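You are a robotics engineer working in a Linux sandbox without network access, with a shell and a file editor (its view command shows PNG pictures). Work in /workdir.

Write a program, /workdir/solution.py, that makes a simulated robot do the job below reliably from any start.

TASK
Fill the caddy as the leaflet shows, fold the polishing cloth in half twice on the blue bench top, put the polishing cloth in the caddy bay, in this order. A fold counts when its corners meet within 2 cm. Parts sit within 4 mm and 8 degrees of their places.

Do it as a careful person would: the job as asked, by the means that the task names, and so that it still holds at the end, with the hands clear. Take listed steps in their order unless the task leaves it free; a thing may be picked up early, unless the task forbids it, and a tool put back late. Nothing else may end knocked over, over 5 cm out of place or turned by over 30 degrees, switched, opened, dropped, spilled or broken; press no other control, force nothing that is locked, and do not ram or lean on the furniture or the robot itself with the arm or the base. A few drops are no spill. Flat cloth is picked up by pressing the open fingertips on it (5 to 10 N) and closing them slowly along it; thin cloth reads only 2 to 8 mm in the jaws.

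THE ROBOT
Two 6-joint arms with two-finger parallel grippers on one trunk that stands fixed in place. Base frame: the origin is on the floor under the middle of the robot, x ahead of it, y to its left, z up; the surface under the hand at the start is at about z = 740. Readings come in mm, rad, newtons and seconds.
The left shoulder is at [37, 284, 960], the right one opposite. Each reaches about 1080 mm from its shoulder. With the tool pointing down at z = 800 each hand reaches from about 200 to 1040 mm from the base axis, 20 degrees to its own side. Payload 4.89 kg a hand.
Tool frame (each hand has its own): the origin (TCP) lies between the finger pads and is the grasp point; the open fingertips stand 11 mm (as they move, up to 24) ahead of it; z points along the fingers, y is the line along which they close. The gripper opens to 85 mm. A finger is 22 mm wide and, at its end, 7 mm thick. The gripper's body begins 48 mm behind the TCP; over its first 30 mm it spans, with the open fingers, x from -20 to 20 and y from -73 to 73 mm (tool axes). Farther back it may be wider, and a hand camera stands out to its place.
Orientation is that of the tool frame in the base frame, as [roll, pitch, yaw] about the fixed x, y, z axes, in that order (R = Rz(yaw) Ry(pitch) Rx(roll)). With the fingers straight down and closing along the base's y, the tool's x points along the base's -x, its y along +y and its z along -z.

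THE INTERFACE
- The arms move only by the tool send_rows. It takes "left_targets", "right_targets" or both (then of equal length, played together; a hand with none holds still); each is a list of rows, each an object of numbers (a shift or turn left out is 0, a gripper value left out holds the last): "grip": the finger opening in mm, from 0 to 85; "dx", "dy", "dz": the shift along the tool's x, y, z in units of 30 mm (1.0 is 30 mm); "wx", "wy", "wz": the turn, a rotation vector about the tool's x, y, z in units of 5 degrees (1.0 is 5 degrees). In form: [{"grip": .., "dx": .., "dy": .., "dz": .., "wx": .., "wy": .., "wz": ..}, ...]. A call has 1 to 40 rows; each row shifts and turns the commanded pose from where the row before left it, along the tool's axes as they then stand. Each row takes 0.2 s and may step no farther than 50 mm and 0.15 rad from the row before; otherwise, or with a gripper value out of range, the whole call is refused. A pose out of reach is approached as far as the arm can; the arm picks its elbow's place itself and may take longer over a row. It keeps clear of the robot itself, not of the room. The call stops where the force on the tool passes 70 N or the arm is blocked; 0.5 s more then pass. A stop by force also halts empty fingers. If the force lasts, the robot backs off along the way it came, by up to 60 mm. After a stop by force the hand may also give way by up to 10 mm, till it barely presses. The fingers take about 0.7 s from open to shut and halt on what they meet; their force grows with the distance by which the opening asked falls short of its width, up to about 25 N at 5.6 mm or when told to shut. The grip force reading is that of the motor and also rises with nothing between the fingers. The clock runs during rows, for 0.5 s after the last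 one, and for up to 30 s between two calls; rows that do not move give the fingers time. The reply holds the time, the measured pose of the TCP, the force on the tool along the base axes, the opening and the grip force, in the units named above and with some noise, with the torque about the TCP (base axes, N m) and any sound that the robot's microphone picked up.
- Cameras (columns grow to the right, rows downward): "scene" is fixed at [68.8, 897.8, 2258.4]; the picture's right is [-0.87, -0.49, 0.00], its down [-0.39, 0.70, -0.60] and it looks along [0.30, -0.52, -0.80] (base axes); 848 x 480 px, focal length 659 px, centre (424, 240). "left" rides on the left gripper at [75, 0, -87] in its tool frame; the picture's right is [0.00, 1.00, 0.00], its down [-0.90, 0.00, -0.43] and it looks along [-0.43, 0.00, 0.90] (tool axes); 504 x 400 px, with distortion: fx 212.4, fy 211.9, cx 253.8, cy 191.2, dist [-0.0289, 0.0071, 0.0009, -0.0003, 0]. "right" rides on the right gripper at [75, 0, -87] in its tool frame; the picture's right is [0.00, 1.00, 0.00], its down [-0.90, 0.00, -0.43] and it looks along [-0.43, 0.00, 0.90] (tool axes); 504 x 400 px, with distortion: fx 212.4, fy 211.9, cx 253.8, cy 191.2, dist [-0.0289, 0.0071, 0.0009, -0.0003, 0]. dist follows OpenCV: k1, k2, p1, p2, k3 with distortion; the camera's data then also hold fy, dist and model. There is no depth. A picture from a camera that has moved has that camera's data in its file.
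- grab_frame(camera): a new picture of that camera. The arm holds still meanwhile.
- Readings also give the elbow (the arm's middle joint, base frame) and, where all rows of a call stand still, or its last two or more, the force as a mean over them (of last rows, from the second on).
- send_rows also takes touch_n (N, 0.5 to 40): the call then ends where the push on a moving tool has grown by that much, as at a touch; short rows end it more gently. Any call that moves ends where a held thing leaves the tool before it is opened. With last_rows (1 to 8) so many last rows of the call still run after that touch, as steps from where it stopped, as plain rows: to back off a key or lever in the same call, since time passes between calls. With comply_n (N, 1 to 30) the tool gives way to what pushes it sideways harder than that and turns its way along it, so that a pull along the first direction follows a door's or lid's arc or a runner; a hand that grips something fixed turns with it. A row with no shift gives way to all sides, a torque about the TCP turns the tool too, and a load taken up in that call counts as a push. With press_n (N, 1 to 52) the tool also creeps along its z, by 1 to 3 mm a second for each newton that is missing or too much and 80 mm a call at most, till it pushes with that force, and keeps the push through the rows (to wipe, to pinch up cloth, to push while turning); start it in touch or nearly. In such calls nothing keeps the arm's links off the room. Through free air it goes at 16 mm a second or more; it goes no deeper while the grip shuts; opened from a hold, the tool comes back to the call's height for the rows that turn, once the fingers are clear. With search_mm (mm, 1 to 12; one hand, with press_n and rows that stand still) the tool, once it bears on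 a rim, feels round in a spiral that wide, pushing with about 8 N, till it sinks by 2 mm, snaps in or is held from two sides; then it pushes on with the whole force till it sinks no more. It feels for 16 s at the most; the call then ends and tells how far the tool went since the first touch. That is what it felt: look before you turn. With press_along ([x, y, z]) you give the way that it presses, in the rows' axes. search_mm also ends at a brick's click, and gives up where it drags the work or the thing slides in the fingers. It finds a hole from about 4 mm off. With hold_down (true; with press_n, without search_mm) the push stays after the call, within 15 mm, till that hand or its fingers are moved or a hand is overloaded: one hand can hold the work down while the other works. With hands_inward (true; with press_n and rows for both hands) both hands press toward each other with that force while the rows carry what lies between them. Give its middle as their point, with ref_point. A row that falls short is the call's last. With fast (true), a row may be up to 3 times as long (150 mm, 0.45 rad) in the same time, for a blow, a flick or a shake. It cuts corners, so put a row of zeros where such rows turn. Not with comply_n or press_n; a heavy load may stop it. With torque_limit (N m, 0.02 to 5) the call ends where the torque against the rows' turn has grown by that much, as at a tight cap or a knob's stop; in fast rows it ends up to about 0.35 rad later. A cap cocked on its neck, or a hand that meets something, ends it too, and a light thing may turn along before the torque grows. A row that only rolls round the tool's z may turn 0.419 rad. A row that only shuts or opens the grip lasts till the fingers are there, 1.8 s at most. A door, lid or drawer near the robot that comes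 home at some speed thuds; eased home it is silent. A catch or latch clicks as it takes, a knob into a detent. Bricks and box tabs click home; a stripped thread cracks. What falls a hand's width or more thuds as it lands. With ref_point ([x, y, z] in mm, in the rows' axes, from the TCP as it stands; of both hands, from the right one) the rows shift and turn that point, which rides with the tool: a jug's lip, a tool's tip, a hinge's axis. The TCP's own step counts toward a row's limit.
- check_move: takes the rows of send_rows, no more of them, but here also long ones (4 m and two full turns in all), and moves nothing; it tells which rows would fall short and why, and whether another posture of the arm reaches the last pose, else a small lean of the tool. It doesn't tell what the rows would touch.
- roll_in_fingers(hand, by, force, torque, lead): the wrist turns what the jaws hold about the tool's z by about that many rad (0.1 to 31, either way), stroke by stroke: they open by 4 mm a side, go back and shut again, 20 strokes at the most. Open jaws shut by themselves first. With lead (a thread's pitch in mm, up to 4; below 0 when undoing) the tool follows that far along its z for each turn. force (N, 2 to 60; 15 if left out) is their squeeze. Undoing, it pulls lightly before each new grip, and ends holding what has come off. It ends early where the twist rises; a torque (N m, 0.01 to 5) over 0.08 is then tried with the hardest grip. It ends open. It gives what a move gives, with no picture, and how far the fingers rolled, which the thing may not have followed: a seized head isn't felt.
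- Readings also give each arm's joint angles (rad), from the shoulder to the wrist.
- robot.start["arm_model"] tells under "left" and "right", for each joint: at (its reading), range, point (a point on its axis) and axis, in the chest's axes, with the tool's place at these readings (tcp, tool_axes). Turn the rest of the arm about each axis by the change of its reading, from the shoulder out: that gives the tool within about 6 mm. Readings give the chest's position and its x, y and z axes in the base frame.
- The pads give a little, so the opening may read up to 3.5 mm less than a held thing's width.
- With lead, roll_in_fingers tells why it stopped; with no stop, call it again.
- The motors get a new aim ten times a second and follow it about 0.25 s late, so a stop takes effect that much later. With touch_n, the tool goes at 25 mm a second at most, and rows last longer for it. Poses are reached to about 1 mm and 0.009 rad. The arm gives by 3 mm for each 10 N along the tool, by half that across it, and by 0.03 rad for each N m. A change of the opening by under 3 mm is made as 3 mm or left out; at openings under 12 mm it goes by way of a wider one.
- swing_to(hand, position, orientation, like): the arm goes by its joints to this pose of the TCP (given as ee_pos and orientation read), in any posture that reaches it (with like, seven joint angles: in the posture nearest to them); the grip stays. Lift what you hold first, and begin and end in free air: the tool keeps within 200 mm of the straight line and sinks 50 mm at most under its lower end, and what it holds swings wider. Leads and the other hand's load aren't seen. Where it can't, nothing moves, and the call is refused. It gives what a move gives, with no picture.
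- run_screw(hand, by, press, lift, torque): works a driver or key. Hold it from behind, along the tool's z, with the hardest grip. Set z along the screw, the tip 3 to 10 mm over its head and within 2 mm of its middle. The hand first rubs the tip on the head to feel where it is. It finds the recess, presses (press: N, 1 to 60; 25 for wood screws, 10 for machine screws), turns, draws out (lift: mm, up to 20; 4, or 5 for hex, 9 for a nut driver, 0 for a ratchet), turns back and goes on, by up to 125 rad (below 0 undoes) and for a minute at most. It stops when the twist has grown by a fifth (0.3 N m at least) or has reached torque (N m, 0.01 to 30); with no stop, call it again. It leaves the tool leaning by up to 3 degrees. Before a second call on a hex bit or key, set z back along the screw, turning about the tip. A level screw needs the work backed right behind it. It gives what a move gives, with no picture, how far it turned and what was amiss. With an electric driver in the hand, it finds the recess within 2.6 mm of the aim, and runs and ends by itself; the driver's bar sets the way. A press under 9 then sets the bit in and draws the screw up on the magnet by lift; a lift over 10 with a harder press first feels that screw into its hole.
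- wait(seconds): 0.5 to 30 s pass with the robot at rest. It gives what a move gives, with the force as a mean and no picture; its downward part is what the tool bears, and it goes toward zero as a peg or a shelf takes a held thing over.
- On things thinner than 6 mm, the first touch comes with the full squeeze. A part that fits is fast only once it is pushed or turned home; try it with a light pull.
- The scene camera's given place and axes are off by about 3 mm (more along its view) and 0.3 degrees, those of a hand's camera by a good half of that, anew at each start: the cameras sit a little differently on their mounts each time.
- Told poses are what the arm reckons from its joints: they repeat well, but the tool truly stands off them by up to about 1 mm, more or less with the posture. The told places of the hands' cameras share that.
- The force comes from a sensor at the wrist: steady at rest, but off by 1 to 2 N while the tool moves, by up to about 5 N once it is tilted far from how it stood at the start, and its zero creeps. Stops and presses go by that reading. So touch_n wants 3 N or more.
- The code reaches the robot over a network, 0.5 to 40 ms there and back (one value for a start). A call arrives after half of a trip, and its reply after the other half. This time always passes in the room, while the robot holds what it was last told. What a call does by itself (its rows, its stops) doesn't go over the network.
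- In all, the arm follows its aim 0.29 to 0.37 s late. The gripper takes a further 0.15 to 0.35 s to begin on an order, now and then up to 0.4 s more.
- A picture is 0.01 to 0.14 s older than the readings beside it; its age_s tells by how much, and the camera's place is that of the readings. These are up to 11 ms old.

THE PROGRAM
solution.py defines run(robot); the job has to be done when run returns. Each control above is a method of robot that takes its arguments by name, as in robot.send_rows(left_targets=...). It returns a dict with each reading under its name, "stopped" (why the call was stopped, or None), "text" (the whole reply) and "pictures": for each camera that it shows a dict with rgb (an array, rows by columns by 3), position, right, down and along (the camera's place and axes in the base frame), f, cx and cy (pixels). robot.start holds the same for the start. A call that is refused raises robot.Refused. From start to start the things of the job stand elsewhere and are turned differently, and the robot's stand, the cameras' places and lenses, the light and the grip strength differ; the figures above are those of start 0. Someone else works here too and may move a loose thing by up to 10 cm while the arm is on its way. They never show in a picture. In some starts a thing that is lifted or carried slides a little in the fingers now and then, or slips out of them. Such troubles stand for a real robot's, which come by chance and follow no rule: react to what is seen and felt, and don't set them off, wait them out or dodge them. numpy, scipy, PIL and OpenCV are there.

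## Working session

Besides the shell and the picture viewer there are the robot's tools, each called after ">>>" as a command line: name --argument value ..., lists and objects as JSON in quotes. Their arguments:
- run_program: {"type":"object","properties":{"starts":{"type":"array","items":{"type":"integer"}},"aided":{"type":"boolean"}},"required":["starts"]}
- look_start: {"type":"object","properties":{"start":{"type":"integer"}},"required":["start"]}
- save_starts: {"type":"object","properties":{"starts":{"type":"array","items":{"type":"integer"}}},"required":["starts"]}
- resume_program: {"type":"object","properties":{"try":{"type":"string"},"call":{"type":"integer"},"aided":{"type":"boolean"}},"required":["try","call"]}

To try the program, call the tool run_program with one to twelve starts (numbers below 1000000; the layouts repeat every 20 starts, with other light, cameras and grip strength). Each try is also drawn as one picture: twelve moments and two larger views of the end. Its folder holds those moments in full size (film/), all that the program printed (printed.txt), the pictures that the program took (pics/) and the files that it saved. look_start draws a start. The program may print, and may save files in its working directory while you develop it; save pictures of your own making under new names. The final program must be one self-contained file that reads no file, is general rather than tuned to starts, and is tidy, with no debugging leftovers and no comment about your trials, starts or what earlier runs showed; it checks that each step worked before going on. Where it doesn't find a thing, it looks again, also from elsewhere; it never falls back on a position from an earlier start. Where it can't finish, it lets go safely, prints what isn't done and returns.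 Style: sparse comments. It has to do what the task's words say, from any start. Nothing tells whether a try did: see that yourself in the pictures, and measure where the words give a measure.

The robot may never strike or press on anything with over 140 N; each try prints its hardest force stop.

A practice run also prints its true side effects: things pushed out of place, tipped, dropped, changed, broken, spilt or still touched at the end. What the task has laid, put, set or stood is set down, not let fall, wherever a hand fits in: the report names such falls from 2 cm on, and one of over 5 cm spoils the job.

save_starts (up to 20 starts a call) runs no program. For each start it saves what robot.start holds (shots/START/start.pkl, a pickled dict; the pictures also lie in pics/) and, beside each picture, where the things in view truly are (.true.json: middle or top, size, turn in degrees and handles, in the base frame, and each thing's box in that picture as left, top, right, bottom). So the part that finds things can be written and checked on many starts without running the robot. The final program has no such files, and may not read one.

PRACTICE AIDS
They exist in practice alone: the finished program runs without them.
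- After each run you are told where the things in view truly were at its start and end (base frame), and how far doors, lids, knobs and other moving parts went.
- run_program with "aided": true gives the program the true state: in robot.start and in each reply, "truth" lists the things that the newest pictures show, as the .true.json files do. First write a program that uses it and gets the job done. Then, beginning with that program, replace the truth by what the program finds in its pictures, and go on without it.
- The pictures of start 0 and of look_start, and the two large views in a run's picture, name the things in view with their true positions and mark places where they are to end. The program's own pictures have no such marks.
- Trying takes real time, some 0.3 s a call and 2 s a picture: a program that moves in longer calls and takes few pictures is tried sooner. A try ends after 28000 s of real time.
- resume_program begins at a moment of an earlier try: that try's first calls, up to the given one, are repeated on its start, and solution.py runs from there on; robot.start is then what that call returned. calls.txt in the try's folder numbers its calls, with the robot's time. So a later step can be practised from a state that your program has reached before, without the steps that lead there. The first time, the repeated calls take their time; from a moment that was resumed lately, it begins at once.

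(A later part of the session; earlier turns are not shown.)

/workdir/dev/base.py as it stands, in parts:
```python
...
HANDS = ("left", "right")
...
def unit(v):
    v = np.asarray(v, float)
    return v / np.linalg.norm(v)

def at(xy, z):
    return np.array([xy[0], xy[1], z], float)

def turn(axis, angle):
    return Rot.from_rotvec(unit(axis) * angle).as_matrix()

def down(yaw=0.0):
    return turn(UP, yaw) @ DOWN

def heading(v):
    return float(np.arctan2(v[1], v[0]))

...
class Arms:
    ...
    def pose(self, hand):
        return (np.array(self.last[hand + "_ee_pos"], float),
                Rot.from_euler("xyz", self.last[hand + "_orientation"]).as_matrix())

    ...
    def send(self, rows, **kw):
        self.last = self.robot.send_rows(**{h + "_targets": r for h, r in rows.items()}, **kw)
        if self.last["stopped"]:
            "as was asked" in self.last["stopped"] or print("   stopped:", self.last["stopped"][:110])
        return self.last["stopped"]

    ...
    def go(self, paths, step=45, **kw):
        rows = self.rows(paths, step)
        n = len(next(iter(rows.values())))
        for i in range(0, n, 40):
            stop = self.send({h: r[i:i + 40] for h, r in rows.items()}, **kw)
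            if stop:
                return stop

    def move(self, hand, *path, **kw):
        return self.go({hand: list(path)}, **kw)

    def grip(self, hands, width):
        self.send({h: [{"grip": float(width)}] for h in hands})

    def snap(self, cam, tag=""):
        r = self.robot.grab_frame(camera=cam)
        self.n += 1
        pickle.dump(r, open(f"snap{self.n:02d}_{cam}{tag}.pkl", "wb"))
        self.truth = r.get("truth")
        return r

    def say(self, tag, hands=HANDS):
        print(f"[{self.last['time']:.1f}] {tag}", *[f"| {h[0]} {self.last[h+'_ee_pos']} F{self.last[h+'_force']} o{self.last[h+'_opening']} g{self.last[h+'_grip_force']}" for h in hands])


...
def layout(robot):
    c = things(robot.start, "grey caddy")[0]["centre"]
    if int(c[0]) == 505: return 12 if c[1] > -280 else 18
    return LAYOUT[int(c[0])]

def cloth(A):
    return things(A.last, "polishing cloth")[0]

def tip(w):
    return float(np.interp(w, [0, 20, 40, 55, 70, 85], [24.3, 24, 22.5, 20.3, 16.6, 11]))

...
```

>>> run_program --starts '[14,19,12,10]' --aided true

```text
start 14: the program ran to its end; ended at 25 s after 16 calls; force stops 0; side effects: none; picture: runs/003_start14/film.png
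truly, at the start (base frame, mm): grey caddy middle [552.0, -279.0, 755.0], turned 4.0 degrees; polish bottle middle [737.0, -206.0, 789.0], turned 61.0 degrees; felt dauber middle [769.0, 299.0, 772.0], turned 84.0 degrees; felt dauber middle [636.0, 317.0, 772.0], turned 51.0 degrees; hole gauge middle [706.0, -339.0, 771.0], turned 4.0 degrees; polishing cloth middle [575.0, 49.0, 741.0], its own corners [[454.0, 238.0, 741.0], [388.0, -73.0, 741.0], [696.0, -135.0, 741.0], [762.0, 170.0, 742.0]], 99% lying open; blue bench top top [670.0, 0.0, 740.0], turned 90.0 degrees; caddy bay top [555.0, -312.0, 744.0], turned -176.0 degrees; leaflet middle [889.0, -26.0, 873.0], turned -87.0 degrees
truly, at the end (base frame, mm): grey caddy middle [552.0, -279.0, 755.0], turned 4.0 degrees; polish bottle middle [737.0, -206.0, 789.0], turned 61.0 degrees; felt dauber middle [769.0, 299.0, 772.0], turned 84.0 degrees; felt dauber middle [636.0, 317.0, 772.0], turned 51.0 degrees; hole gauge middle [706.0, -339.0, 771.0], turned 4.0 degrees; polishing cloth middle [463.0, 72.0, 745.0], its own corners [[456.0, 237.0, 741.0], [395.0, -70.0, 741.0], [431.0, -48.0, 744.0], [475.0, 177.0, 745.0]], 44% lying open; blue bench top top [670.0, 0.0, 740.0], turned 90.0 degrees; caddy bay top [555.0, -312.0, 744.0], turned -176.0 degrees; leaflet middle [889.0, -26.0, 873.0], turned -87.0 degrees
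variant 0 08:42:58
start [[-157, 159, 741], [-158, -159, 741], [158, 156, 742], [157, -156, 741]] 751.0 0.99
[7.4] pinched, touch z 762.4 | l [735.7, 116.8, 765.5] F[0.2, 1.9, 7.6] o4.3 g3.4
pinched [[-150, 164, 741], [-155, -155, 741], [159, 115, 741], [161, -155, 741]] 757.0 0.95
[15.3] pinched, touch z 763.0 | r [693.1, -75.2, 766.1] F[0.5, -2.0, 7.9] o3.6 g4.3
pinched [[-148, 159, 741], [-144, -160, 741], [159, 114, 741], [165, -99, 741]] 765.0 0.89
[18.4] top | l [594.5, 146.1, 889.2] F[-0.3, -0.3, -0.4] o2.4 g23.7 | r [554.0, -46.9, 886.0] F[0.4, 0.3, -0.6] o3.6 g3.5
top [[-150, 158, 741], [-148, -160, 741], [16, 105, 850], [23, -99, 860]] 880.0 0.51
[21.6] over | l [455.0, 176.2, 770.7] F[-0.1, 0.3, 0.1] o2.4 g24.0 | r [416.2, -17.1, 770.9] F[-0.3, -0.4, 0.8] o3.6 g3.5
over [[-155, 157, 741], [-152, -154, 741], [-127, 114, 743], [-118, -100, 745]] 765.0 0.41
opened [[-155, 157, 741], [-152, -154, 741], [-126, 118, 744], [-121, -126, 744]] 770.0 0.42
end [[-155, 158, 741], [-151, -155, 741], [-124, 104, 745], [-121, -126, 744]] 780.0 0.44
41.76248788833618

start 19: the program ran to its end; ended at 28 s after 16 calls; force stops 0; side effects: none; picture: runs/003_start19/film.png
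truly, at the start (base frame, mm): grey caddy middle [564.0, -167.0, 755.0], turned -99.0 degrees; polish bottle middle [844.0, -149.0, 789.0], turned -124.0 degrees; felt dauber middle [785.0, 316.0, 772.0], turned -121.0 degrees; felt dauber middle [568.0, 418.0, 772.0], turned 7.0 degrees; hole gauge middle [760.0, -97.0, 771.0], turned -125.0 degrees; polishing cloth middle [566.0, 143.0, 741.0], its own corners [[446.0, 333.0, 741.0], [379.0, 22.0, 741.0], [686.0, -42.0, 741.0], [754.0, 263.0, 742.0]], 99% lying open; blue bench top top [720.0, 100.0, 740.0], turned 90.0 degrees; caddy bay top [532.0, -162.0, 744.0], turned 81.0 degrees; leaflet middle [953.0, 109.0, 873.0], turned -91.0 degrees
truly, at the end (base frame, mm): grey caddy middle [564.0, -167.0, 755.0], turned -99.0 degrees; polish bottle middle [844.0, -149.0, 789.0], turned -124.0 degrees; felt dauber middle [785.0, 316.0, 772.0], turned -121.0 degrees; felt dauber middle [568.0, 418.0, 772.0], turned 7.0 degrees; hole gauge middle [760.0, -97.0, 771.0], turned -125.0 degrees; polishing cloth middle [489.0, 162.0, 743.0], its own corners [[434.0, 331.0, 741.0], [387.0, 19.0, 741.0], [464.0, 8.0, 745.0], [533.0, 308.0, 745.0]], 47% lying open; blue bench top top [720.0, 100.0, 740.0], turned 90.0 degrees; caddy bay top [532.0, -162.0, 744.0], turned 81.0 degrees
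variant 1 08:42:58
start [[-158, 159, 741], [-157, -159, 741], [158, 156, 742], [157, -156, 741]] 751.0 0.99
[8.7] pinched, touch z 762.4 | l [695.0, 257.5, 765.2] F[2.1, 0.1, 7.1] o2.8 g7.8
pinched [[-157, 160, 741], [-157, -158, 741], [118, 156, 741], [160, -152, 741]] 756.0 0.95
[16.7] pinched, touch z 762.6 | r [634.8, -11.8, 766.5] F[0.0, 1.6, 6.0] o2.8 g5.7
pinched [[-157, 160, 741], [-155, -160, 741], [118, 156, 741], [130, -158, 741]] 757.0 0.9
[19.7] top | l [595.4, 278.9, 854.7] F[0.7, -0.6, -1.2] o2.8 g6.8 | r [537.0, 9.2, 851.4] F[0.4, 0.8, -0.3] o2.8 g6.1
top [[-157, 159, 741], [-155, -160, 741], [6, 157, 815], [11, -156, 796]] 846.0 0.57
[22.8] over | l [497.5, 301.0, 769.9] F[0.9, -0.4, -0.1] o2.8 g6.6 | r [439.5, 30.2, 770.0] F[-0.1, 0.8, 0.7] o2.8 g5.7
over [[-169, 155, 741], [-148, -161, 741], [-84, 157, 744], [-69, -157, 747]] 764.0 0.47
opened [[-169, 155, 741], [-149, -160, 741], [-66, 153, 744], [-71, -155, 745]] 763.0 0.47
end [[-169, 155, 741], [-149, -160, 741], [-67, 153, 745], [-71, -155, 745]] 764.0 0.47
42.56172800064087

start 12: the program ran to its end; ended at 28 s after 16 calls; force stops 0; side effects: none; picture: runs/003_start12/film.png
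truly, at the start (base frame, mm): grey caddy middle [505.0, -255.0, 755.0], turned -19.0 degrees; polish bottle middle [760.0, -222.0, 789.0], turned 37.0 degrees; felt dauber middle [748.0, 405.0, 772.0], turned 113.0 degrees; felt dauber middle [432.0, 440.0, 772.0], turned 121.0 degrees; hole gauge middle [693.0, -194.0, 771.0], turned 157.0 degrees; polishing cloth middle [508.0, 136.0, 741.0], its own corners [[351.0, 296.0, 741.0], [351.0, -22.0, 741.0], [665.0, -20.0, 741.0], [667.0, 293.0, 742.0]], 97% lying open; blue bench top top [620.0, 50.0, 740.0], turned 90.0 degrees; caddy bay top [494.0, -285.0, 744.0], turned 161.0 degrees; leaflet middle [859.0, 50.0, 873.0], turned -90.0 degrees
truly, at the end (base frame, mm): grey caddy middle [505.0, -255.0, 755.0], turned -19.0 degrees; polish bottle middle [760.0, -222.0, 789.0], turned 37.0 degrees; felt dauber middle [748.0, 405.0, 772.0], turned 113.0 degrees; felt dauber middle [432.0, 440.0, 772.0], turned 121.0 degrees; hole gauge middle [693.0, -194.0, 771.0], turned 157.0 degrees; polishing cloth middle [420.0, 137.0, 744.0], its own corners [[345.0, 297.0, 741.0], [343.0, -17.0, 741.0], [406.0, -17.0, 744.0], [410.0, 290.0, 744.0]], 47% lying open; blue bench top top [620.0, 50.0, 740.0], turned 90.0 degrees; caddy bay top [494.0, -285.0, 744.0], turned 161.0 degrees; leaflet middle [859.0, 50.0, 873.0], turned -90.0 degrees
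variant 2 08:42:58
start [[-158, 159, 741], [-157, -159, 741], [158, 157, 742], [157, -157, 741]] 751.0 0.97
[8.6] pinched, touch z 762.2 | l [629.9, 275.1, 765.3] F[1.7, -0.2, 5.6] o5.2 g3.9
pinched [[-154, 163, 741], [-157, -155, 741], [124, 155, 742], [158, -156, 741]] 757.0 0.96
[17.1] pinched, touch z 762.3 | r [628.1, -1.8, 765.3] F[0.8, 0.5, 7.4] o5.2 g6.4
pinched [[-154, 162, 741], [-155, -157, 741], [122, 155, 743], [123, -156, 742]] 758.0 0.93
[20.2] top | l [508.8, 275.5, 870.8] F[0.1, -0.3, -0.1] o2.4 g30.8 | r [507.8, -2.0, 866.9] F[0.1, 0.5, -0.1] o2.4 g30.7
top [[-155, 162, 741], [-155, -157, 741], [1, 155, 848], [0, -156, 843]] 863.0 0.59
[23.4] over | l [387.7, 275.4, 769.8] F[0.2, -0.4, 0.4] o2.4 g30.4 | r [388.0, -1.1, 770.6] F[0.3, 0.9, -0.1] o2.4 g30.4
over [[-164, 160, 741], [-165, -154, 741], [-120, 155, 747], [-119, -155, 747]] 762.0 0.47
opened [[-164, 160, 741], [-165, -154, 741], [-99, 153, 744], [-102, -154, 744]] 760.0 0.47
end [[-164, 160, 741], [-165, -154, 741], [-99, 153, 744], [-102, -154, 744]] 760.0 0.47
40.76005244255066

start 10: the program ran to its end; ended at 27 s after 16 calls; force stops 0; side effects: none; picture: runs/003_start10/film.png
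truly, at the start (base frame, mm): grey caddy middle [582.0, -380.0, 755.0], turned -29.0 degrees; polish bottle middle [780.0, -424.0, 789.0], turned -14.0 degrees; felt dauber middle [636.0, 333.0, 772.0], turned 163.0 degrees; felt dauber middle [789.0, 242.0, 772.0], turned -28.0 degrees; hole gauge middle [770.0, -254.0, 771.0], turned -159.0 degrees; polishing cloth middle [587.0, 38.0, 741.0], its own corners [[486.0, 239.0, 741.0], [388.0, -63.0, 741.0], [688.0, -158.0, 741.0], [786.0, 139.0, 742.0]], 99% lying open; blue bench top top [720.0, -50.0, 740.0], turned 90.0 degrees; caddy bay top [566.0, -408.0, 744.0], turned 151.0 degrees; leaflet middle [935.0, -33.0, 873.0], turned -95.0 degrees
truly, at the end (base frame, mm): grey caddy middle [582.0, -380.0, 755.0], turned -29.0 degrees; polish bottle middle [780.0, -424.0, 789.0], turned -14.0 degrees; felt dauber middle [636.0, 333.0, 772.0], turned 163.0 degrees; felt dauber middle [789.0, 242.0, 772.0], turned -28.0 degrees; hole gauge middle [770.0, -254.0, 771.0], turned -159.0 degrees; polishing cloth middle [500.0, 68.0, 743.0], its own corners [[487.0, 243.0, 741.0], [378.0, -50.0, 741.0], [483.0, -57.0, 753.0], [543.0, 196.0, 744.0]], 46% lying open; caddy bay top [566.0, -408.0, 744.0], turned 151.0 degrees; leaflet middle [935.0, -33.0, 873.0], turned -95.0 degrees
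variant 3 08:42:58
start [[-158, 159, 741], [-158, -159, 741], [158, 156, 742], [157, -156, 741]] 751.0 0.99
[7.8] pinched, touch z 762.8 | l [728.8, 109.1, 765.7] F[1.5, 0.1, 6.0] o2.2 g39.6
pinched [[-154, 162, 741], [-155, -156, 741], [126, 124, 741], [158, -156, 741]] 759.0 0.96
[15.6] pinched, touch z 762.6 | r [659.6, -100.6, 765.5] F[0.1, -2.1, 7.1] o1.9 g5.0
pinched [[-152, 162, 741], [-155, -157, 741], [126, 124, 741], [122, -119, 741]] 759.0 0.92
[18.7] top | l [621.3, 144.1, 864.4] F[0.3, 0.2, -0.2] o2.2 g39.9 | r [552.5, -65.5, 861.9] F[0.5, 0.6, 0.3] o1.9 g4.5
top [[-157, 161, 741], [-155, -156, 741], [11, 122, 827], [29, -101, 813]] 854.0 0.59
[21.9] over | l [513.6, 179.8, 770.3] F[-0.1, 0.1, 0.2] o2.2 g40.0 | r [446.8, -29.6, 772.0] F[1.3, 0.5, 5.2] o1.9 g5.1
over [[-160, 160, 741], [-156, -156, 741], [-101, 126, 743], [-72, -103, 748]] 764.0 0.46
opened [[-158, 163, 741], [-172, -148, 741], [-90, 135, 744], [-71, -121, 762]] 767.0 0.46
end [[-158, 163, 741], [-171, -149, 741], [-90, 135, 744], [-69, -124, 753]] 764.0 0.46
42.03104901313782
```

```bash
cd /workdir; cat > dev/sheet.py <<'EOF'
import sys,glob,cv2,numpy as np,os
# sheet.py runprefix cols width pattern...
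runs=sorted(glob.glob(f'/workdir/runs/{sys.argv[1]}*')); cols=int(sys.argv[2]); W=int(sys.argv[3])
if os.path.isdir('/workdir/runs/'+sys.argv[1]): runs=['/workdir/runs/'+sys.argv[1]]
fs=[]
for run in runs:
    for p in sys.argv[4:]:
        sl=slice(None)
        if '@' in p: p,s=p.split('@'); sl=eval('np.s_['+s+']')
        g=[f for f in (sorted(glob.glob(f'{run}/pics/{p}*.png')) or sorted(glob.glob(f'{run}/{p}*.png'))) if '/000_' not in f]
        fs+=list(np.atleast_1d(np.array(g)[sl]))
H=int(W*400/504); ims=[]
for f in fs:
    im=cv2.imread(f); s=min(W/im.shape[1],H/im.shape[0]); im=cv2.resize(im,None,fx=s,fy=s,interpolation=cv2.INTER_AREA)
    c=np.zeros((H,W,3),np.uint8); c[:im.shape[0],:im.shape[1]]=im[:H,:W]
    cv2.putText(c,f.split('/')[3].split('start')[1]+':'+os.path.basename(f)[:-4],(4,14),0,0.5,(0,0,255),1); ims.append(c)
while len(ims)%cols: ims.append(ims[0]*0)
cv2.imwrite('/workdir/v/s.png',np.vstack([np.hstack(ims[i:i+cols]) for i in range(0,len(ims),cols)]))
print(len(fs))
EOF
python3 dev/sheet.py 003 4 380 '*left'
```

```text
16
```

View /workdir/v/s.png

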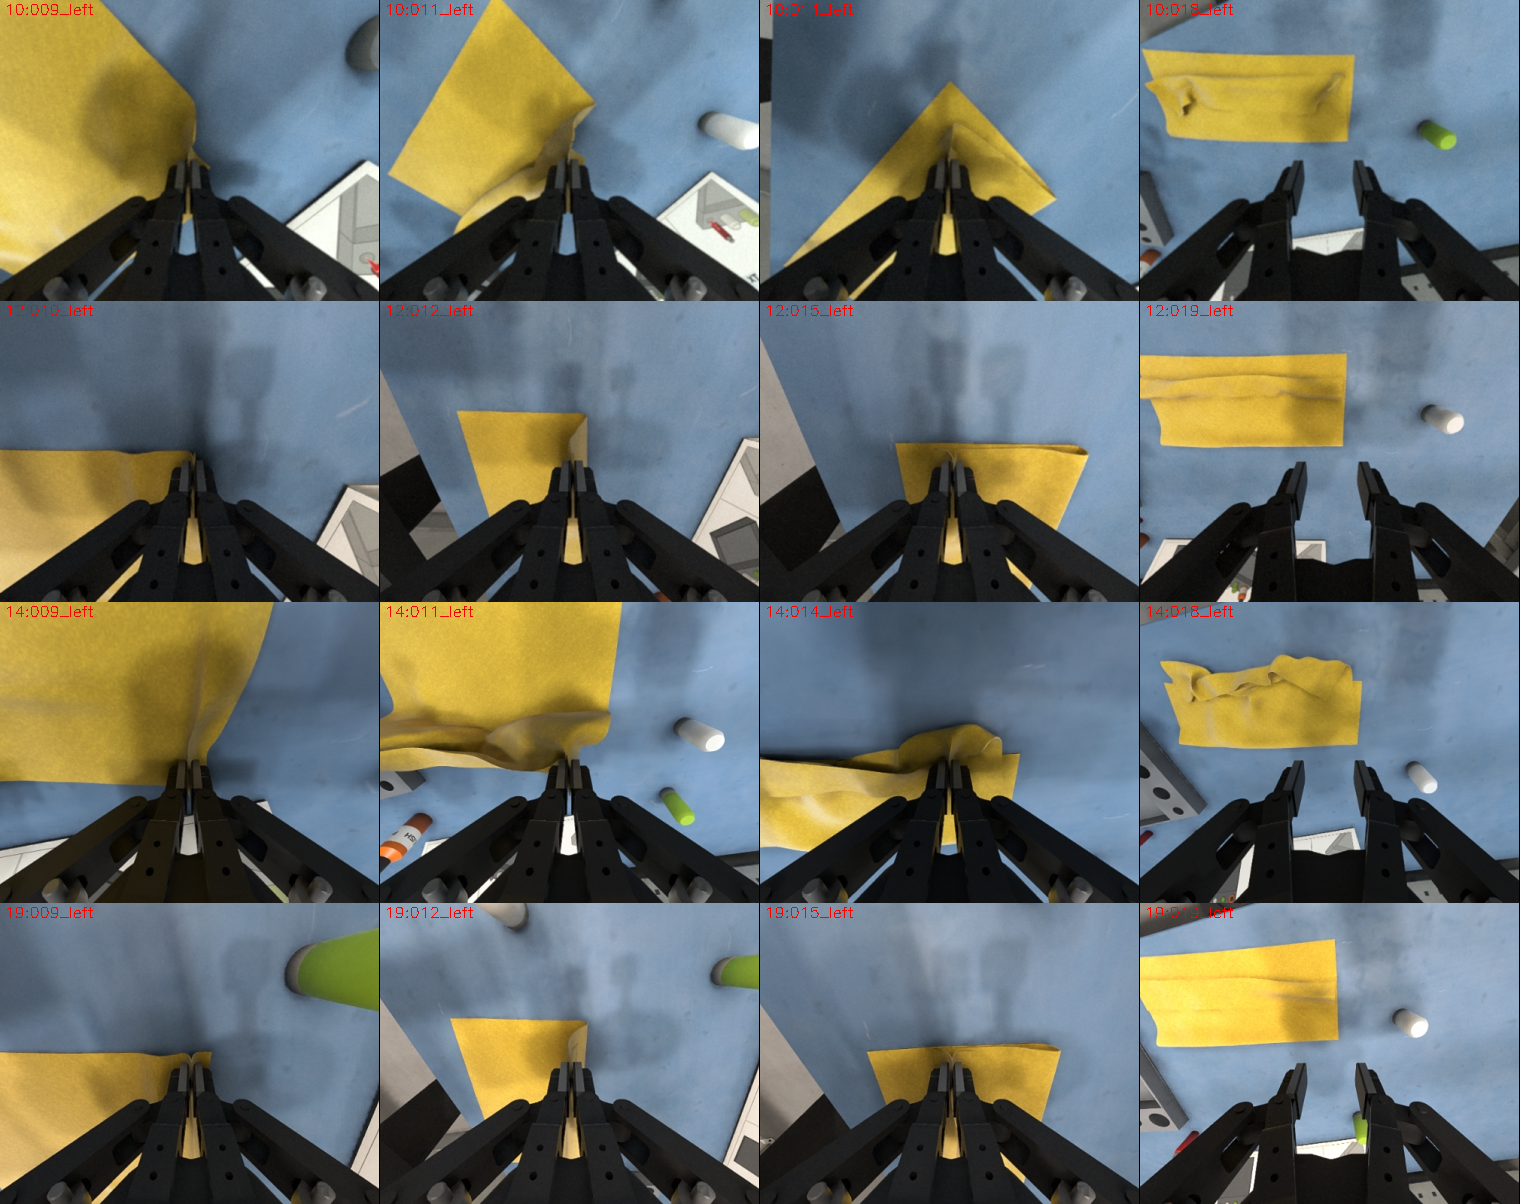

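```bash
cd /workdir; cat >> dev/base.py <<'EOF'
def pinch2(A, P, Rs, w, press=7, z0=742, n=8, slide=(0, 0)):
    A.go({h: [(at(P[h], 860), Rs[h], w), (at(P[h], z0 + tip(w) + 6), Rs[h], w)] for h in P})
    for h in P:
        A.move(h, (at(P[h], 745), Rs[h]), step=3, touch_n=3)
    zt = [float(A.pose(h)[0][2]) for h in P]
    rows = {}
    for h in P:
        d = Rs[h].T @ at(slide, 0) / 30 / n
        rows[h] = [{}] + [{"grip": float(g), "dx": d[0], "dy": d[1], "dz": d[2]} for g in np.linspace(w, 0, n + 1)[1:]] + [{}] * 3
    A.send(rows, press_n=press)
    A.say(f"pinched, touch z {zt}", list(P))

class Frame:
    def __init__(self, A):
        self.A = A
        own = np.array(cloth(A)["own_corners"])[:, :2]
        self.m = m = own.mean(0)
        self.idx = [int(np.argmax((own - m) @ s)) for s in ([-1, 1], [-1, -1], [1, 1], [1, -1])]
        NL, NR, FL, FR = self.c = own[self.idx]
        self.u = unit(FL + FR - NL - NR); self.v = np.array([-self.u[1], self.u[0]])
    def loc(self, o):
        return str([[int(round((p[:2] - self.m) @ self.u)), int(round((p[:2] - self.m) @ self.v)), int(p[2])-740] for p in np.array(o)]).replace(" ", "")
    def own(self):
        return np.array(cloth(self.A)["own_corners"])[self.idx]
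    def show(self, tag, full=False):
        c = cloth(self.A)
        print(tag, self.loc(self.own()), c["top_z"], c["lies_open"], self.loc(c["corners"]) if full else "")

def lay(A, Rs, d, L, z1=770, step=15):
    # hanging length L; bottom edge stays where it first touches
    P = {h: A.pose(h)[0][:2] for h in Rs}
    A.go({h: [(at(P[h] + d * L * np.sin(a) * (0.8 + 0.2 * a / 1.571), z1 + (L - 12) * np.cos(a) * (1 - 0.25 * a / 1.571)), Rs[h]) for a in np.linspace(0, np.pi / 2, 7)] for h in Rs}, step=step)

EOF
cat > dev/exp3.py <<'EOF'
def run(robot):
    A = Arms(robot); F = Frame(A); u, v, m = F.u, F.v, F.m
    V = {14: 0, 2: 1, 12: 2, 10: 3}[layout(robot)]
    NL, NR, FL, FR = F.c
    yaw = heading(u)
    Rs = {"left": down(yaw - np.pi / 2), "right": down(yaw + np.pi / 2)}
    P = {"left": (NL + FL) / 2 - 20 * v, "right": (NR + FR) / 2 + 20 * v}
    pinch2(A, P, Rs, 50)
    A.go({h: [(at(P[h], 800), Rs[h]), (at(P[h], 935), Rs[h]), (at(P[h] - 80 * u, 935), Rs[h])] for h in HANDS}, step=15)
    A.say("up"); F.show("up"); A.snap("scene")
    lay(A, Rs, u, 150)
    F.show("laid")
    A.grip(HANDS, 30)
    A.go({h: [(A.pose(h)[0] + [0, 0, 60], Rs[h]), (at(m + [-20, 0] if h == "left" else m + [0, -350], 950), down(yaw))] for h in HANDS})
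    A.snap("left"); F.show("fold1", True)
    c = np.array(cloth(A)["corners"])[:, :2].mean(0)
    w, press, off = [(50, 7, 0), (75, 7, 0), (75, 12, -30), (60, 10, -55)][V]
    R = {"left": down(yaw)}
    pinch2(A, {"left": c + off * u}, R, w, press=press, z0=746)
    F.show("pinched")
    A.move("left", (at(c + off * u, 960), R["left"]), (at(c + off * u - 80 * v, 960), R["left"]), step=15)
    A.move("right", (at(c - 330 * v, 900), down(yaw + np.pi / 2) @ turn([0, 1, 0], -0.6), 85))
    A.say("up"); F.show("up"); A.snap("right")
    lay(A, R, v, 150, 773)
    A.grip(["left"], 30)
    A.move("left", (A.pose("left")[0] + [0, 0, 60], R["left"]), (at(c, 900), R["left"], 85))
    A.snap("left"); F.show("fold2", True)
EOF
cat dev/base.py dev/exp3.py > solution.py
```

```text
(no output)
```

>>> run_program --starts '[14,2,12,10]' --aided true

```text
start 14: the program ran to its end; ended at 59 s after 20 calls; force stops 0; side effects: none; picture: runs/004_start14/film.png
truly, at the start (base frame, mm): grey caddy middle [552.0, -279.0, 755.0], turned 4.0 degrees; polish bottle middle [737.0, -206.0, 789.0], turned 61.0 degrees; felt dauber middle [769.0, 299.0, 772.0], turned 84.0 degrees; felt dauber middle [636.0, 317.0, 772.0], turned 51.0 degrees; hole gauge middle [706.0, -339.0, 771.0], turned 4.0 degrees; polishing cloth middle [575.0, 49.0, 741.0], its own corners [[454.0, 238.0, 741.0], [388.0, -73.0, 741.0], [696.0, -135.0, 741.0], [762.0, 170.0, 742.0]], 99% lying open; blue bench top top [670.0, 0.0, 740.0], turned 90.0 degrees; caddy bay top [555.0, -312.0, 744.0], turned -176.0 degrees; leaflet middle [889.0, -26.0, 873.0], turned -87.0 degrees
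truly, at the end (base frame, mm): grey caddy middle [552.0, -279.0, 755.0], turned 4.0 degrees; polish bottle middle [737.0, -206.0, 789.0], turned 61.0 degrees; felt dauber middle [769.0, 299.0, 772.0], turned 84.0 degrees; felt dauber middle [636.0, 317.0, 772.0], turned 51.0 degrees; hole gauge middle [706.0, -339.0, 771.0], turned 4.0 degrees; polishing cloth middle [607.0, 63.0, 749.0], its own corners [[527.0, 41.0, 741.0], [542.0, -22.0, 741.0], [555.0, -34.0, 741.0], [552.0, -10.0, 741.0]], 26% lying open; blue bench top top [670.0, 0.0, 740.0], turned 90.0 degrees; caddy bay top [555.0, -312.0, 744.0], turned -176.0 degrees; leaflet middle [889.0, -26.0, 873.0], turned -87.0 degrees
[16.6] pinched, touch z [762.6, 763.1] | l [605.3, 184.4, 765.6] F[-1.4, 0.3, 7.1] o2.4 g24.6 | r [546.5, -83.5, 766.0] F[0.8, 0.7, 6.2] o4.3 g2.0
[20.8] up | l [525.9, 200.6, 932.6] F[0.1, 0.2, -0.1] o2.4 g23.8 | r [467.7, -67.6, 930.8] F[0.7, 0.1, -0.4] o2.4 g23.9
up [[-83,162,26],[-80,-156,22],[-77,160,26],[-78,-158,22]] 923.0 0.09 
laid [[-66,162,3],[-69,-157,2],[-63,159,1],[-65,-158,1]] 762.0 0.49 
fold1 [[-66,162,3],[-70,-157,2],[-63,159,1],[-66,-158,1]] 754.0 0.52 [[-70,-157,2],[85,-157,11],[92,152,4],[-66,162,3]]
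[43.3] pinched, touch z [762.9] | l [584.3, 47.3, 766.2] F[-0.6, -1.2, 6.8] o6.0 g4.8
pinched [[-63,146,3],[-53,-146,2],[-60,145,1],[-48,-148,1]] 786.0 0.45 
[50.8] up | l [570.3, -28.6, 956.0] F[0.5, 0.2, -0.3] o2.8 g23.7 | r [516.9, -274.4, 900.4] F[0.0, 0.4, 0.2] o85.3 g0.1
up [[-40,-72,37],[-26,-92,37],[-7,-75,16],[-7,-81,17]] 961.0 0.07 
fold2 [[-45,-19,1],[-17,-77,1],[-10,-63,1],[-2,-86,1]] 784.0 0.26 [[-66,84,13],[-2,-86,1],[129,-28,21],[86,95,15]]

start 2: the program ran to its end; ended at 52 s after 20 calls; force stops 0; side effects: none; picture: runs/004_start2/film.png
truly, at the start (base frame, mm): grey caddy middle [754.0, -399.0, 755.0], turned 88.0 degrees; polish bottle middle [827.0, -137.0, 789.0], turned 21.0 degrees; felt dauber middle [794.0, 311.0, 772.0], turned 8.0 degrees; felt dauber middle [867.0, 311.0, 772.0], turned 19.0 degrees; hole gauge middle [715.0, -220.0, 771.0], turned -31.0 degrees; polishing cloth middle [750.0, 79.0, 741.0], its own corners [[620.0, 263.0, 741.0], [569.0, -51.0, 741.0], [879.0, -100.0, 741.0], [932.0, 209.0, 742.0]], 99% lying open; blue bench top top [820.0, 50.0, 740.0], turned 90.0 degrees; caddy bay top [786.0, -401.0, 744.0], turned -92.0 degrees
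truly, at the end (base frame, mm): grey caddy middle [754.0, -399.0, 755.0], turned 88.0 degrees; polish bottle middle [827.0, -137.0, 789.0], turned 21.0 degrees; felt dauber middle [794.0, 311.0, 772.0], turned 8.0 degrees; felt dauber middle [867.0, 311.0, 772.0], turned 19.0 degrees; hole gauge middle [715.0, -220.0, 771.0], turned -31.0 degrees; polishing cloth middle [773.0, 121.0, 745.0], its own corners [[695.0, 52.0, 741.0], [708.0, 33.0, 745.0], [715.0, 29.0, 741.0], [698.0, 51.0, 744.0]], 27% lying open; blue bench top top [820.0, 50.0, 740.0], turned 90.0 degrees; caddy bay top [786.0, -401.0, 744.0], turned -92.0 degrees; leaflet middle [1035.0, 48.0, 873.0], turned -91.0 degrees
[11.8] pinched, touch z [763.4, 763.2] | l [773.7, 216.9, 765.9] F[-0.9, 0.6, 7.5] o2.3 g43.0 | r [727.6, -55.2, 766.1] F[2.5, 1.0, 7.2] o2.3 g42.1
[16.1] up | l [693.5, 229.5, 931.0] F[0.8, 0.0, -0.2] o2.3 g42.6 | r [649.8, -42.8, 931.8] F[0.7, 0.7, -0.5] o2.3 g42.6
up [[-82,159,23],[-79,-158,24],[-76,158,24],[-77,-158,23]] 922.0 0.1 
laid [[-69,160,3],[-67,-159,3],[-64,158,1],[-64,-158,1]] 762.0 0.49 
fold1 [[-70,159,3],[-67,-159,3],[-64,158,1],[-64,-158,1]] 755.0 0.51 [[-67,-159,3],[88,-157,11],[85,154,14],[-70,159,3]]
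[35.0] pinched, touch z [757.2] | l [759.7, 78.0, 766.4] F[-0.9, 0.2, 6.6] o3.2 g43.5
pinched [[-73,124,3],[-58,-132,3],[-68,123,1],[-56,-131,1]] 775.0 0.4 
[42.6] up | l [746.6, -0.8, 956.2] F[0.3, 1.0, -0.3] o3.2 g42.9 | r [705.0, -247.1, 900.1] F[-0.5, 1.7, 1.0] o85.3 g0.0
up [[-59,-78,59],[-39,-108,56],[-55,-83,61],[-35,-90,49]] 963.0 0.08 
fold2 [[-50,-37,1],[-34,-53,5],[-47,-37,4],[-26,-56,1]] 769.0 0.27 [[-76,103,1],[-34,-53,5],[117,-12,14],[76,136,1]]

start 12: the program ran to its end; ended at 55 s after 20 calls; force stops 0; side effects: none; picture: runs/004_start12/film.png
truly, at the start (base frame, mm): grey caddy middle [505.0, -255.0, 755.0], turned -19.0 degrees; polish bottle middle [760.0, -222.0, 789.0], turned 37.0 degrees; felt dauber middle [748.0, 405.0, 772.0], turned 113.0 degrees; felt dauber middle [432.0, 440.0, 772.0], turned 121.0 degrees; hole gauge middle [693.0, -194.0, 771.0], turned 157.0 degrees; polishing cloth middle [508.0, 136.0, 741.0], its own corners [[351.0, 296.0, 741.0], [351.0, -22.0, 741.0], [665.0, -20.0, 741.0], [667.0, 293.0, 742.0]], 97% lying open; blue bench top top [620.0, 50.0, 740.0], turned 90.0 degrees; caddy bay top [494.0, -285.0, 744.0], turned 161.0 degrees; leaflet middle [859.0, 50.0, 873.0], turned -90.0 degrees
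truly, at the end (base frame, mm): grey caddy middle [505.0, -255.0, 755.0], turned -19.0 degrees; polish bottle middle [760.0, -222.0, 789.0], turned 37.0 degrees; felt dauber middle [748.0, 405.0, 772.0], turned 113.0 degrees; felt dauber middle [432.0, 440.0, 772.0], turned 121.0 degrees; hole gauge middle [693.0, -194.0, 771.0], turned 157.0 degrees; polishing cloth middle [504.0, 166.0, 749.0], its own corners [[433.0, 120.0, 741.0], [408.0, 125.0, 741.0], [440.0, 106.0, 744.0], [449.0, 110.0, 743.0]], 25% lying open; blue bench top top [620.0, 50.0, 740.0], turned 90.0 degrees; caddy bay top [494.0, -285.0, 744.0], turned 161.0 degrees; leaflet middle [859.0, 50.0, 873.0], turned -90.0 degrees
[16.7] pinched, touch z [762.7, 762.3] | l [509.4, 273.8, 765.5] F[-0.1, 0.3, 6.9] o2.4 g30.6 | r [508.2, -0.3, 765.2] F[-1.5, -0.8, 8.2] o2.8 g9.9
[21.0] up | l [429.4, 276.0, 933.1] F[0.1, 0.2, -0.1] o2.4 g30.9 | r [428.2, -0.8, 931.9] F[0.7, 0.8, -0.6] o2.8 g9.0
up [[-73,163,26],[-81,-155,24],[-69,160,27],[-79,-157,24]] 924.0 0.09 
laid [[-69,164,2],[-72,-155,2],[-60,161,1],[-65,-156,1]] 762.0 0.51 
fold1 [[-69,164,2],[-73,-155,2],[-61,161,1],[-65,-156,1]] 757.0 0.52 [[-69,164,2],[-73,-155,2],[82,-156,14],[84,155,15]]
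[39.4] pinched, touch z [756.6] | l [485.7, 138.6, 765.8] F[0.8, 0.8, 11.6] o3.6 g31.1
pinched [[-80,124,2],[-81,-117,1],[-71,123,1],[-74,-119,1]] 774.0 0.41 
[47.0] up | l [484.6, 59.6, 953.8] F[-0.1, 0.3, 0.1] o3.6 g31.2 | r [514.1, -190.7, 900.4] F[-1.0, -0.5, -1.3] o85.2 g0.1
up [[-75,-75,64],[-90,-96,85],[-60,-71,62],[-67,-73,65]] 960.0 0.09 
fold2 [[-75,-17,1],[-100,-12,1],[-59,-27,3],[-68,-31,4]] 780.0 0.25 [[-72,94,1],[-100,-12,1],[83,-16,1],[80,95,1]]

start 10: the program ran to its end; ended at 55 s after 20 calls; force stops 0; side effects: none; picture: runs/004_start10/film.png
truly, at the start (base frame, mm): grey caddy middle [582.0, -380.0, 755.0], turned -29.0 degrees; polish bottle middle [780.0, -424.0, 789.0], turned -14.0 degrees; felt dauber middle [636.0, 333.0, 772.0], turned 163.0 degrees; felt dauber middle [789.0, 242.0, 772.0], turned -28.0 degrees; hole gauge middle [770.0, -254.0, 771.0], turned -159.0 degrees; polishing cloth middle [587.0, 38.0, 741.0], its own corners [[486.0, 239.0, 741.0], [388.0, -63.0, 741.0], [688.0, -158.0, 741.0], [786.0, 139.0, 742.0]], 99% lying open; blue bench top top [720.0, -50.0, 740.0], turned 90.0 degrees; caddy bay top [566.0, -408.0, 744.0], turned 151.0 degrees; leaflet middle [935.0, -33.0, 873.0], turned -95.0 degrees
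truly, at the end (base frame, mm): grey caddy middle [582.0, -380.0, 755.0], turned -29.0 degrees; polish bottle middle [780.0, -424.0, 789.0], turned -14.0 degrees; felt dauber middle [636.0, 333.0, 772.0], turned 163.0 degrees; felt dauber middle [789.0, 242.0, 772.0], turned -28.0 degrees; hole gauge middle [770.0, -254.0, 771.0], turned -159.0 degrees; polishing cloth middle [557.0, 34.0, 752.0], its own corners [[483.0, 4.0, 741.0], [492.0, 12.0, 746.0], [437.0, -49.0, 741.0], [589.0, 152.0, 741.0]], 28% lying open; blue bench top top [720.0, -50.0, 740.0], turned 90.0 degrees; caddy bay top [566.0, -408.0, 744.0], turned 151.0 degrees; leaflet middle [935.0, -33.0, 873.0], turned -95.0 degrees
[18.2] pinched, touch z [762.9, 762.8] | l [631.2, 169.6, 765.7] F[-0.7, 0.0, 6.4] o2.2 g39.7 | r [544.3, -91.6, 765.8] F[1.2, 0.9, 7.3] o2.2 g39.6
[22.5] up | l [553.6, 195.0, 931.4] F[0.6, -0.2, -0.5] o2.2 g39.5 | r [468.5, -66.8, 932.7] F[0.3, 0.3, -0.2] o2.2 g40.3
up [[-83,161,24],[-80,-157,24],[-76,159,24],[-78,-157,24]] 923.0 0.1 
laid [[-69,163,3],[-72,-157,3],[-64,160,1],[-65,-156,1]] 762.0 0.49 
fold1 [[-70,162,3],[-72,-156,3],[-64,161,1],[-65,-156,1]] 757.0 0.51 [[-72,-156,3],[82,-155,15],[85,153,13],[-70,162,3]]
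[39.1] pinched, touch z [761.9] | l [541.3, 54.7, 766.7] F[0.8, 0.0, 9.2] o10.7 g35.3
pinched [[-90,132,3],[-98,-117,2],[-85,132,1],[-89,-124,1]] 763.0 0.45 
[46.7] up | l [516.1, -20.3, 955.8] F[0.0, 0.2, -0.3] o10.4 g34.6 | r [491.0, -275.6, 900.1] F[0.7, 0.6, 0.1] o84.7 g0.0
up [[-71,-119,54],[-62,-117,68],[-34,108,1],[-111,-138,1]] 946.0 0.22 
fold2 [[-88,-66,1],[-82,-55,6],[-33,108,1],[-115,-130,1]] 782.0 0.28 [[-115,-130,1],[-61,-157,8],[25,90,13],[-70,93,1]]
```

```bash
cd /workdir; python3 dev/sheet.py 004 4 380 '*'
```

```text
16
```

View /workdir/v/s.png

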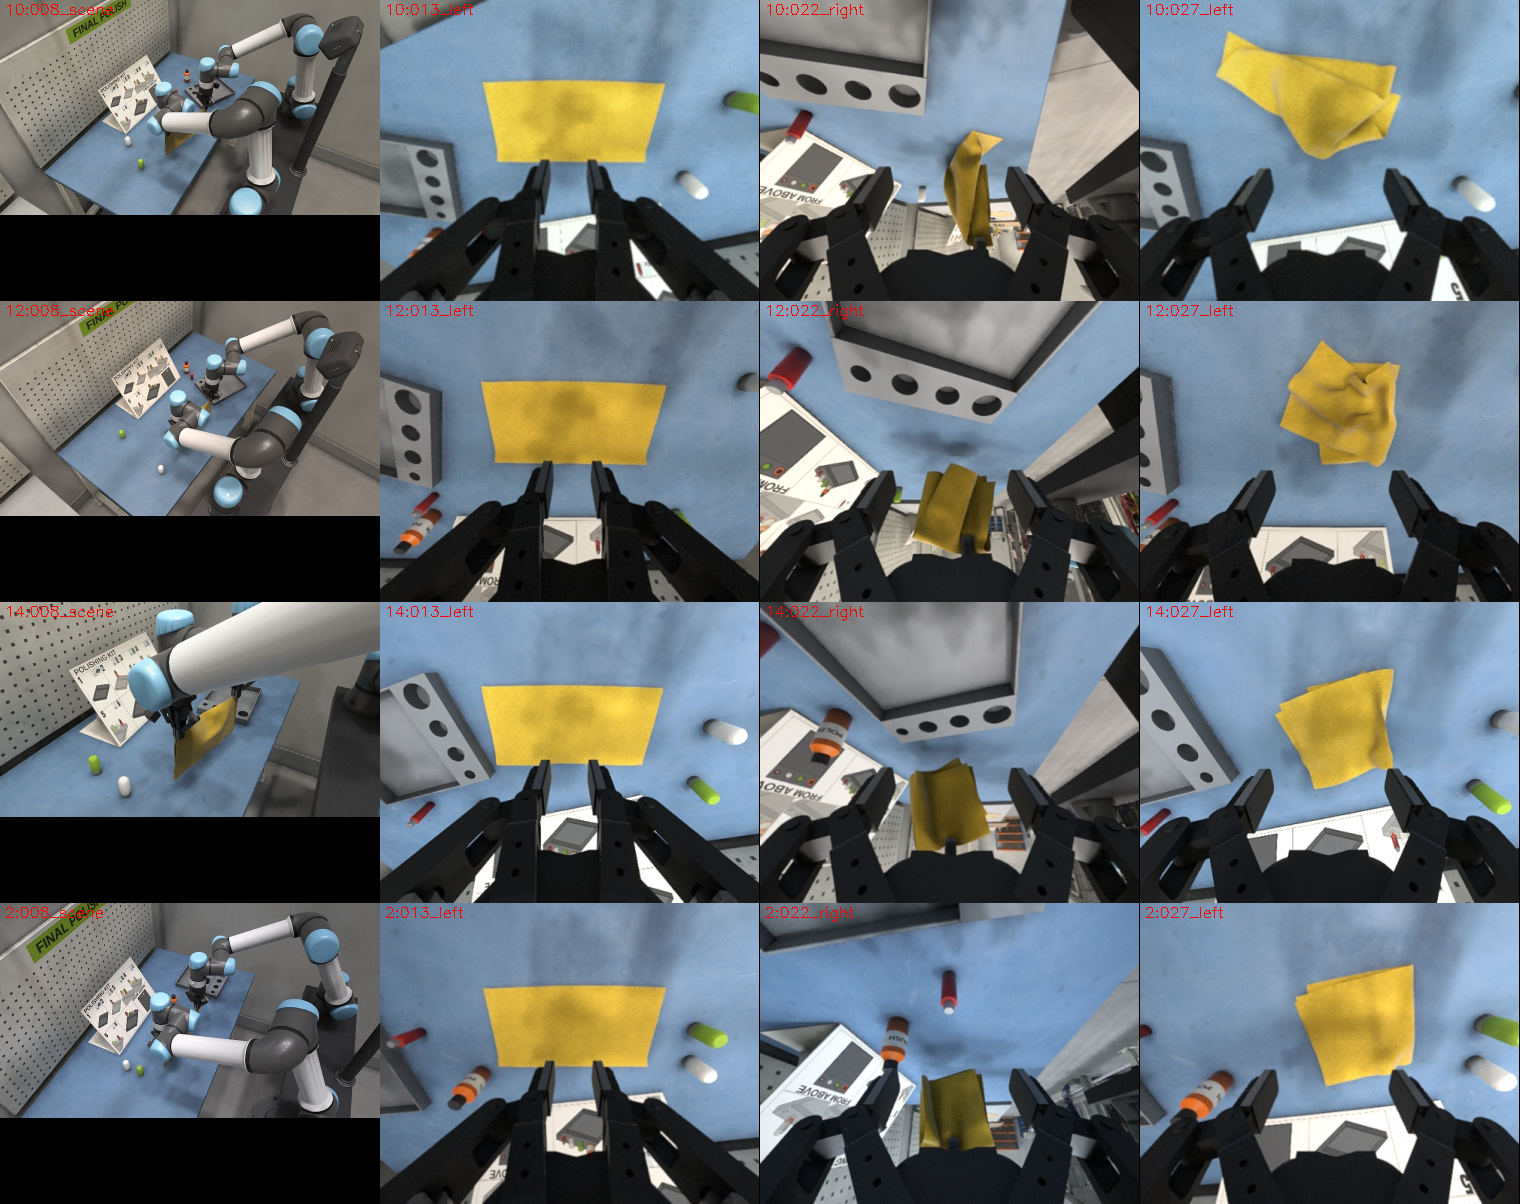

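```bash
cd /workdir
cat >> dev/base.py <<'EOF'
def fold1(A, F, shift=0):
    u, v = F.u, F.v
    NL, NR, FL, FR = F.c
    yaw = heading(u)
    Rs = {"left": down(yaw - np.pi / 2), "right": down(yaw + np.pi / 2)}
    P = {"left": (NL + FL) / 2 - 20 * v, "right": (NR + FR) / 2 + 20 * v}
    pinch2(A, P, Rs, 50)
    A.go({h: [(at(P[h], 800), Rs[h]), (at(P[h], 935), Rs[h]), (at(P[h] - (80 + shift) * u, 935), Rs[h])] for h in HANDS}, step=15)
    lay(A, Rs, u, 150)
    A.grip(HANDS, 30)
    A.go({h: [(A.pose(h)[0] + [0, 0, 100], Rs[h])] for h in HANDS})

def spread(F):
    o = F.own()
    return round(float(np.linalg.norm(o[:, None] - o[None], axis=2).max()), 1)

EOF
cat > dev/exp4.py <<'EOF'
def run(robot):
    A = Arms(robot); F = Frame(A); u, v, m = F.u, F.v, F.m
    V = {14: 0, 18: 1, 12: 2, 10: 3}[layout(robot)]
    yaw = heading(u)
    fold1(A, F, 40); F.show("fold1", True)
    o = F.own()[:, :2]
    v = unit(o[0] + o[2] - o[1] - o[3]); u = np.array([v[1], -v[0]]); yaw = heading(u)
    c = o.mean(0) + 77 * u
    tilt, w, off = [(10, 75, 55), (10, 85, 50), (7, 75, 55), (12, 65, 45)][V]
    T = turn([0, 1, 0], -np.radians(tilt))
    Rs = {"left": down(yaw) @ T, "right": down(yaw + np.pi) @ T}
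    P = {"left": c - off * u, "right": c + off * u}
    A.go({"left": [(at(P["left"] + 100 * v - 30 * u, 870), Rs["left"])], "right": [(at(P["right"] - 100 * v + 30 * u, 870), Rs["right"])]})
    pinch2(A, P, Rs, w, z0=750)
    F.show("pinched"); A.snap("left")
    A.go({h: [(at(P[h], 800), Rs[h]), (at(P[h], 935), Rs[h]), (at(P[h] + 80 * v, 935), Rs[h])] for h in HANDS}, step=15)
    A.say("up"); F.show("up")
    lay(A, Rs, -v, 140, 773)
    A.grip(HANDS, 30)
    A.go({h: [(A.pose(h)[0] + [0, 0, 100], Rs[h])] for h in HANDS})
    A.move("left", (at(c + 300 * v, 950), down(yaw)))
    A.move("right", (at(c, 900), down(yaw + 1.5), 85), (at(c, 880), down(yaw), 85))
    A.snap("right"); F.show("fold2", True); print("SPREAD", spread(F))
    o = F.own()[:, :2].mean(0)
    g = o + 77 * u - (154 - [15, 25, 20, 10][V]) * v
    R = {"right": down(yaw)}
    pinch2(A, {"right": g}, R, 60, z0=755)
    A.snap("right")
    A.move("right", (at(g + 30 * v, 850), R["right"]), (at(g + 130 * v, 950), R["right"]), step=15)
    A.say("up"); F.show("up")
    lay(A, R, -v, 140, 773)
    A.grip(["right"], 30)
    A.move("right", (A.pose("right")[0] + [0, 0, 60], R["right"]), (at(c, 880), R["right"], 85))
    A.snap("right"); F.show("carried", True); print("SPREAD", spread(F))
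EOF
cat dev/base.py dev/exp4.py > solution.py
```

```text
(no output)
```

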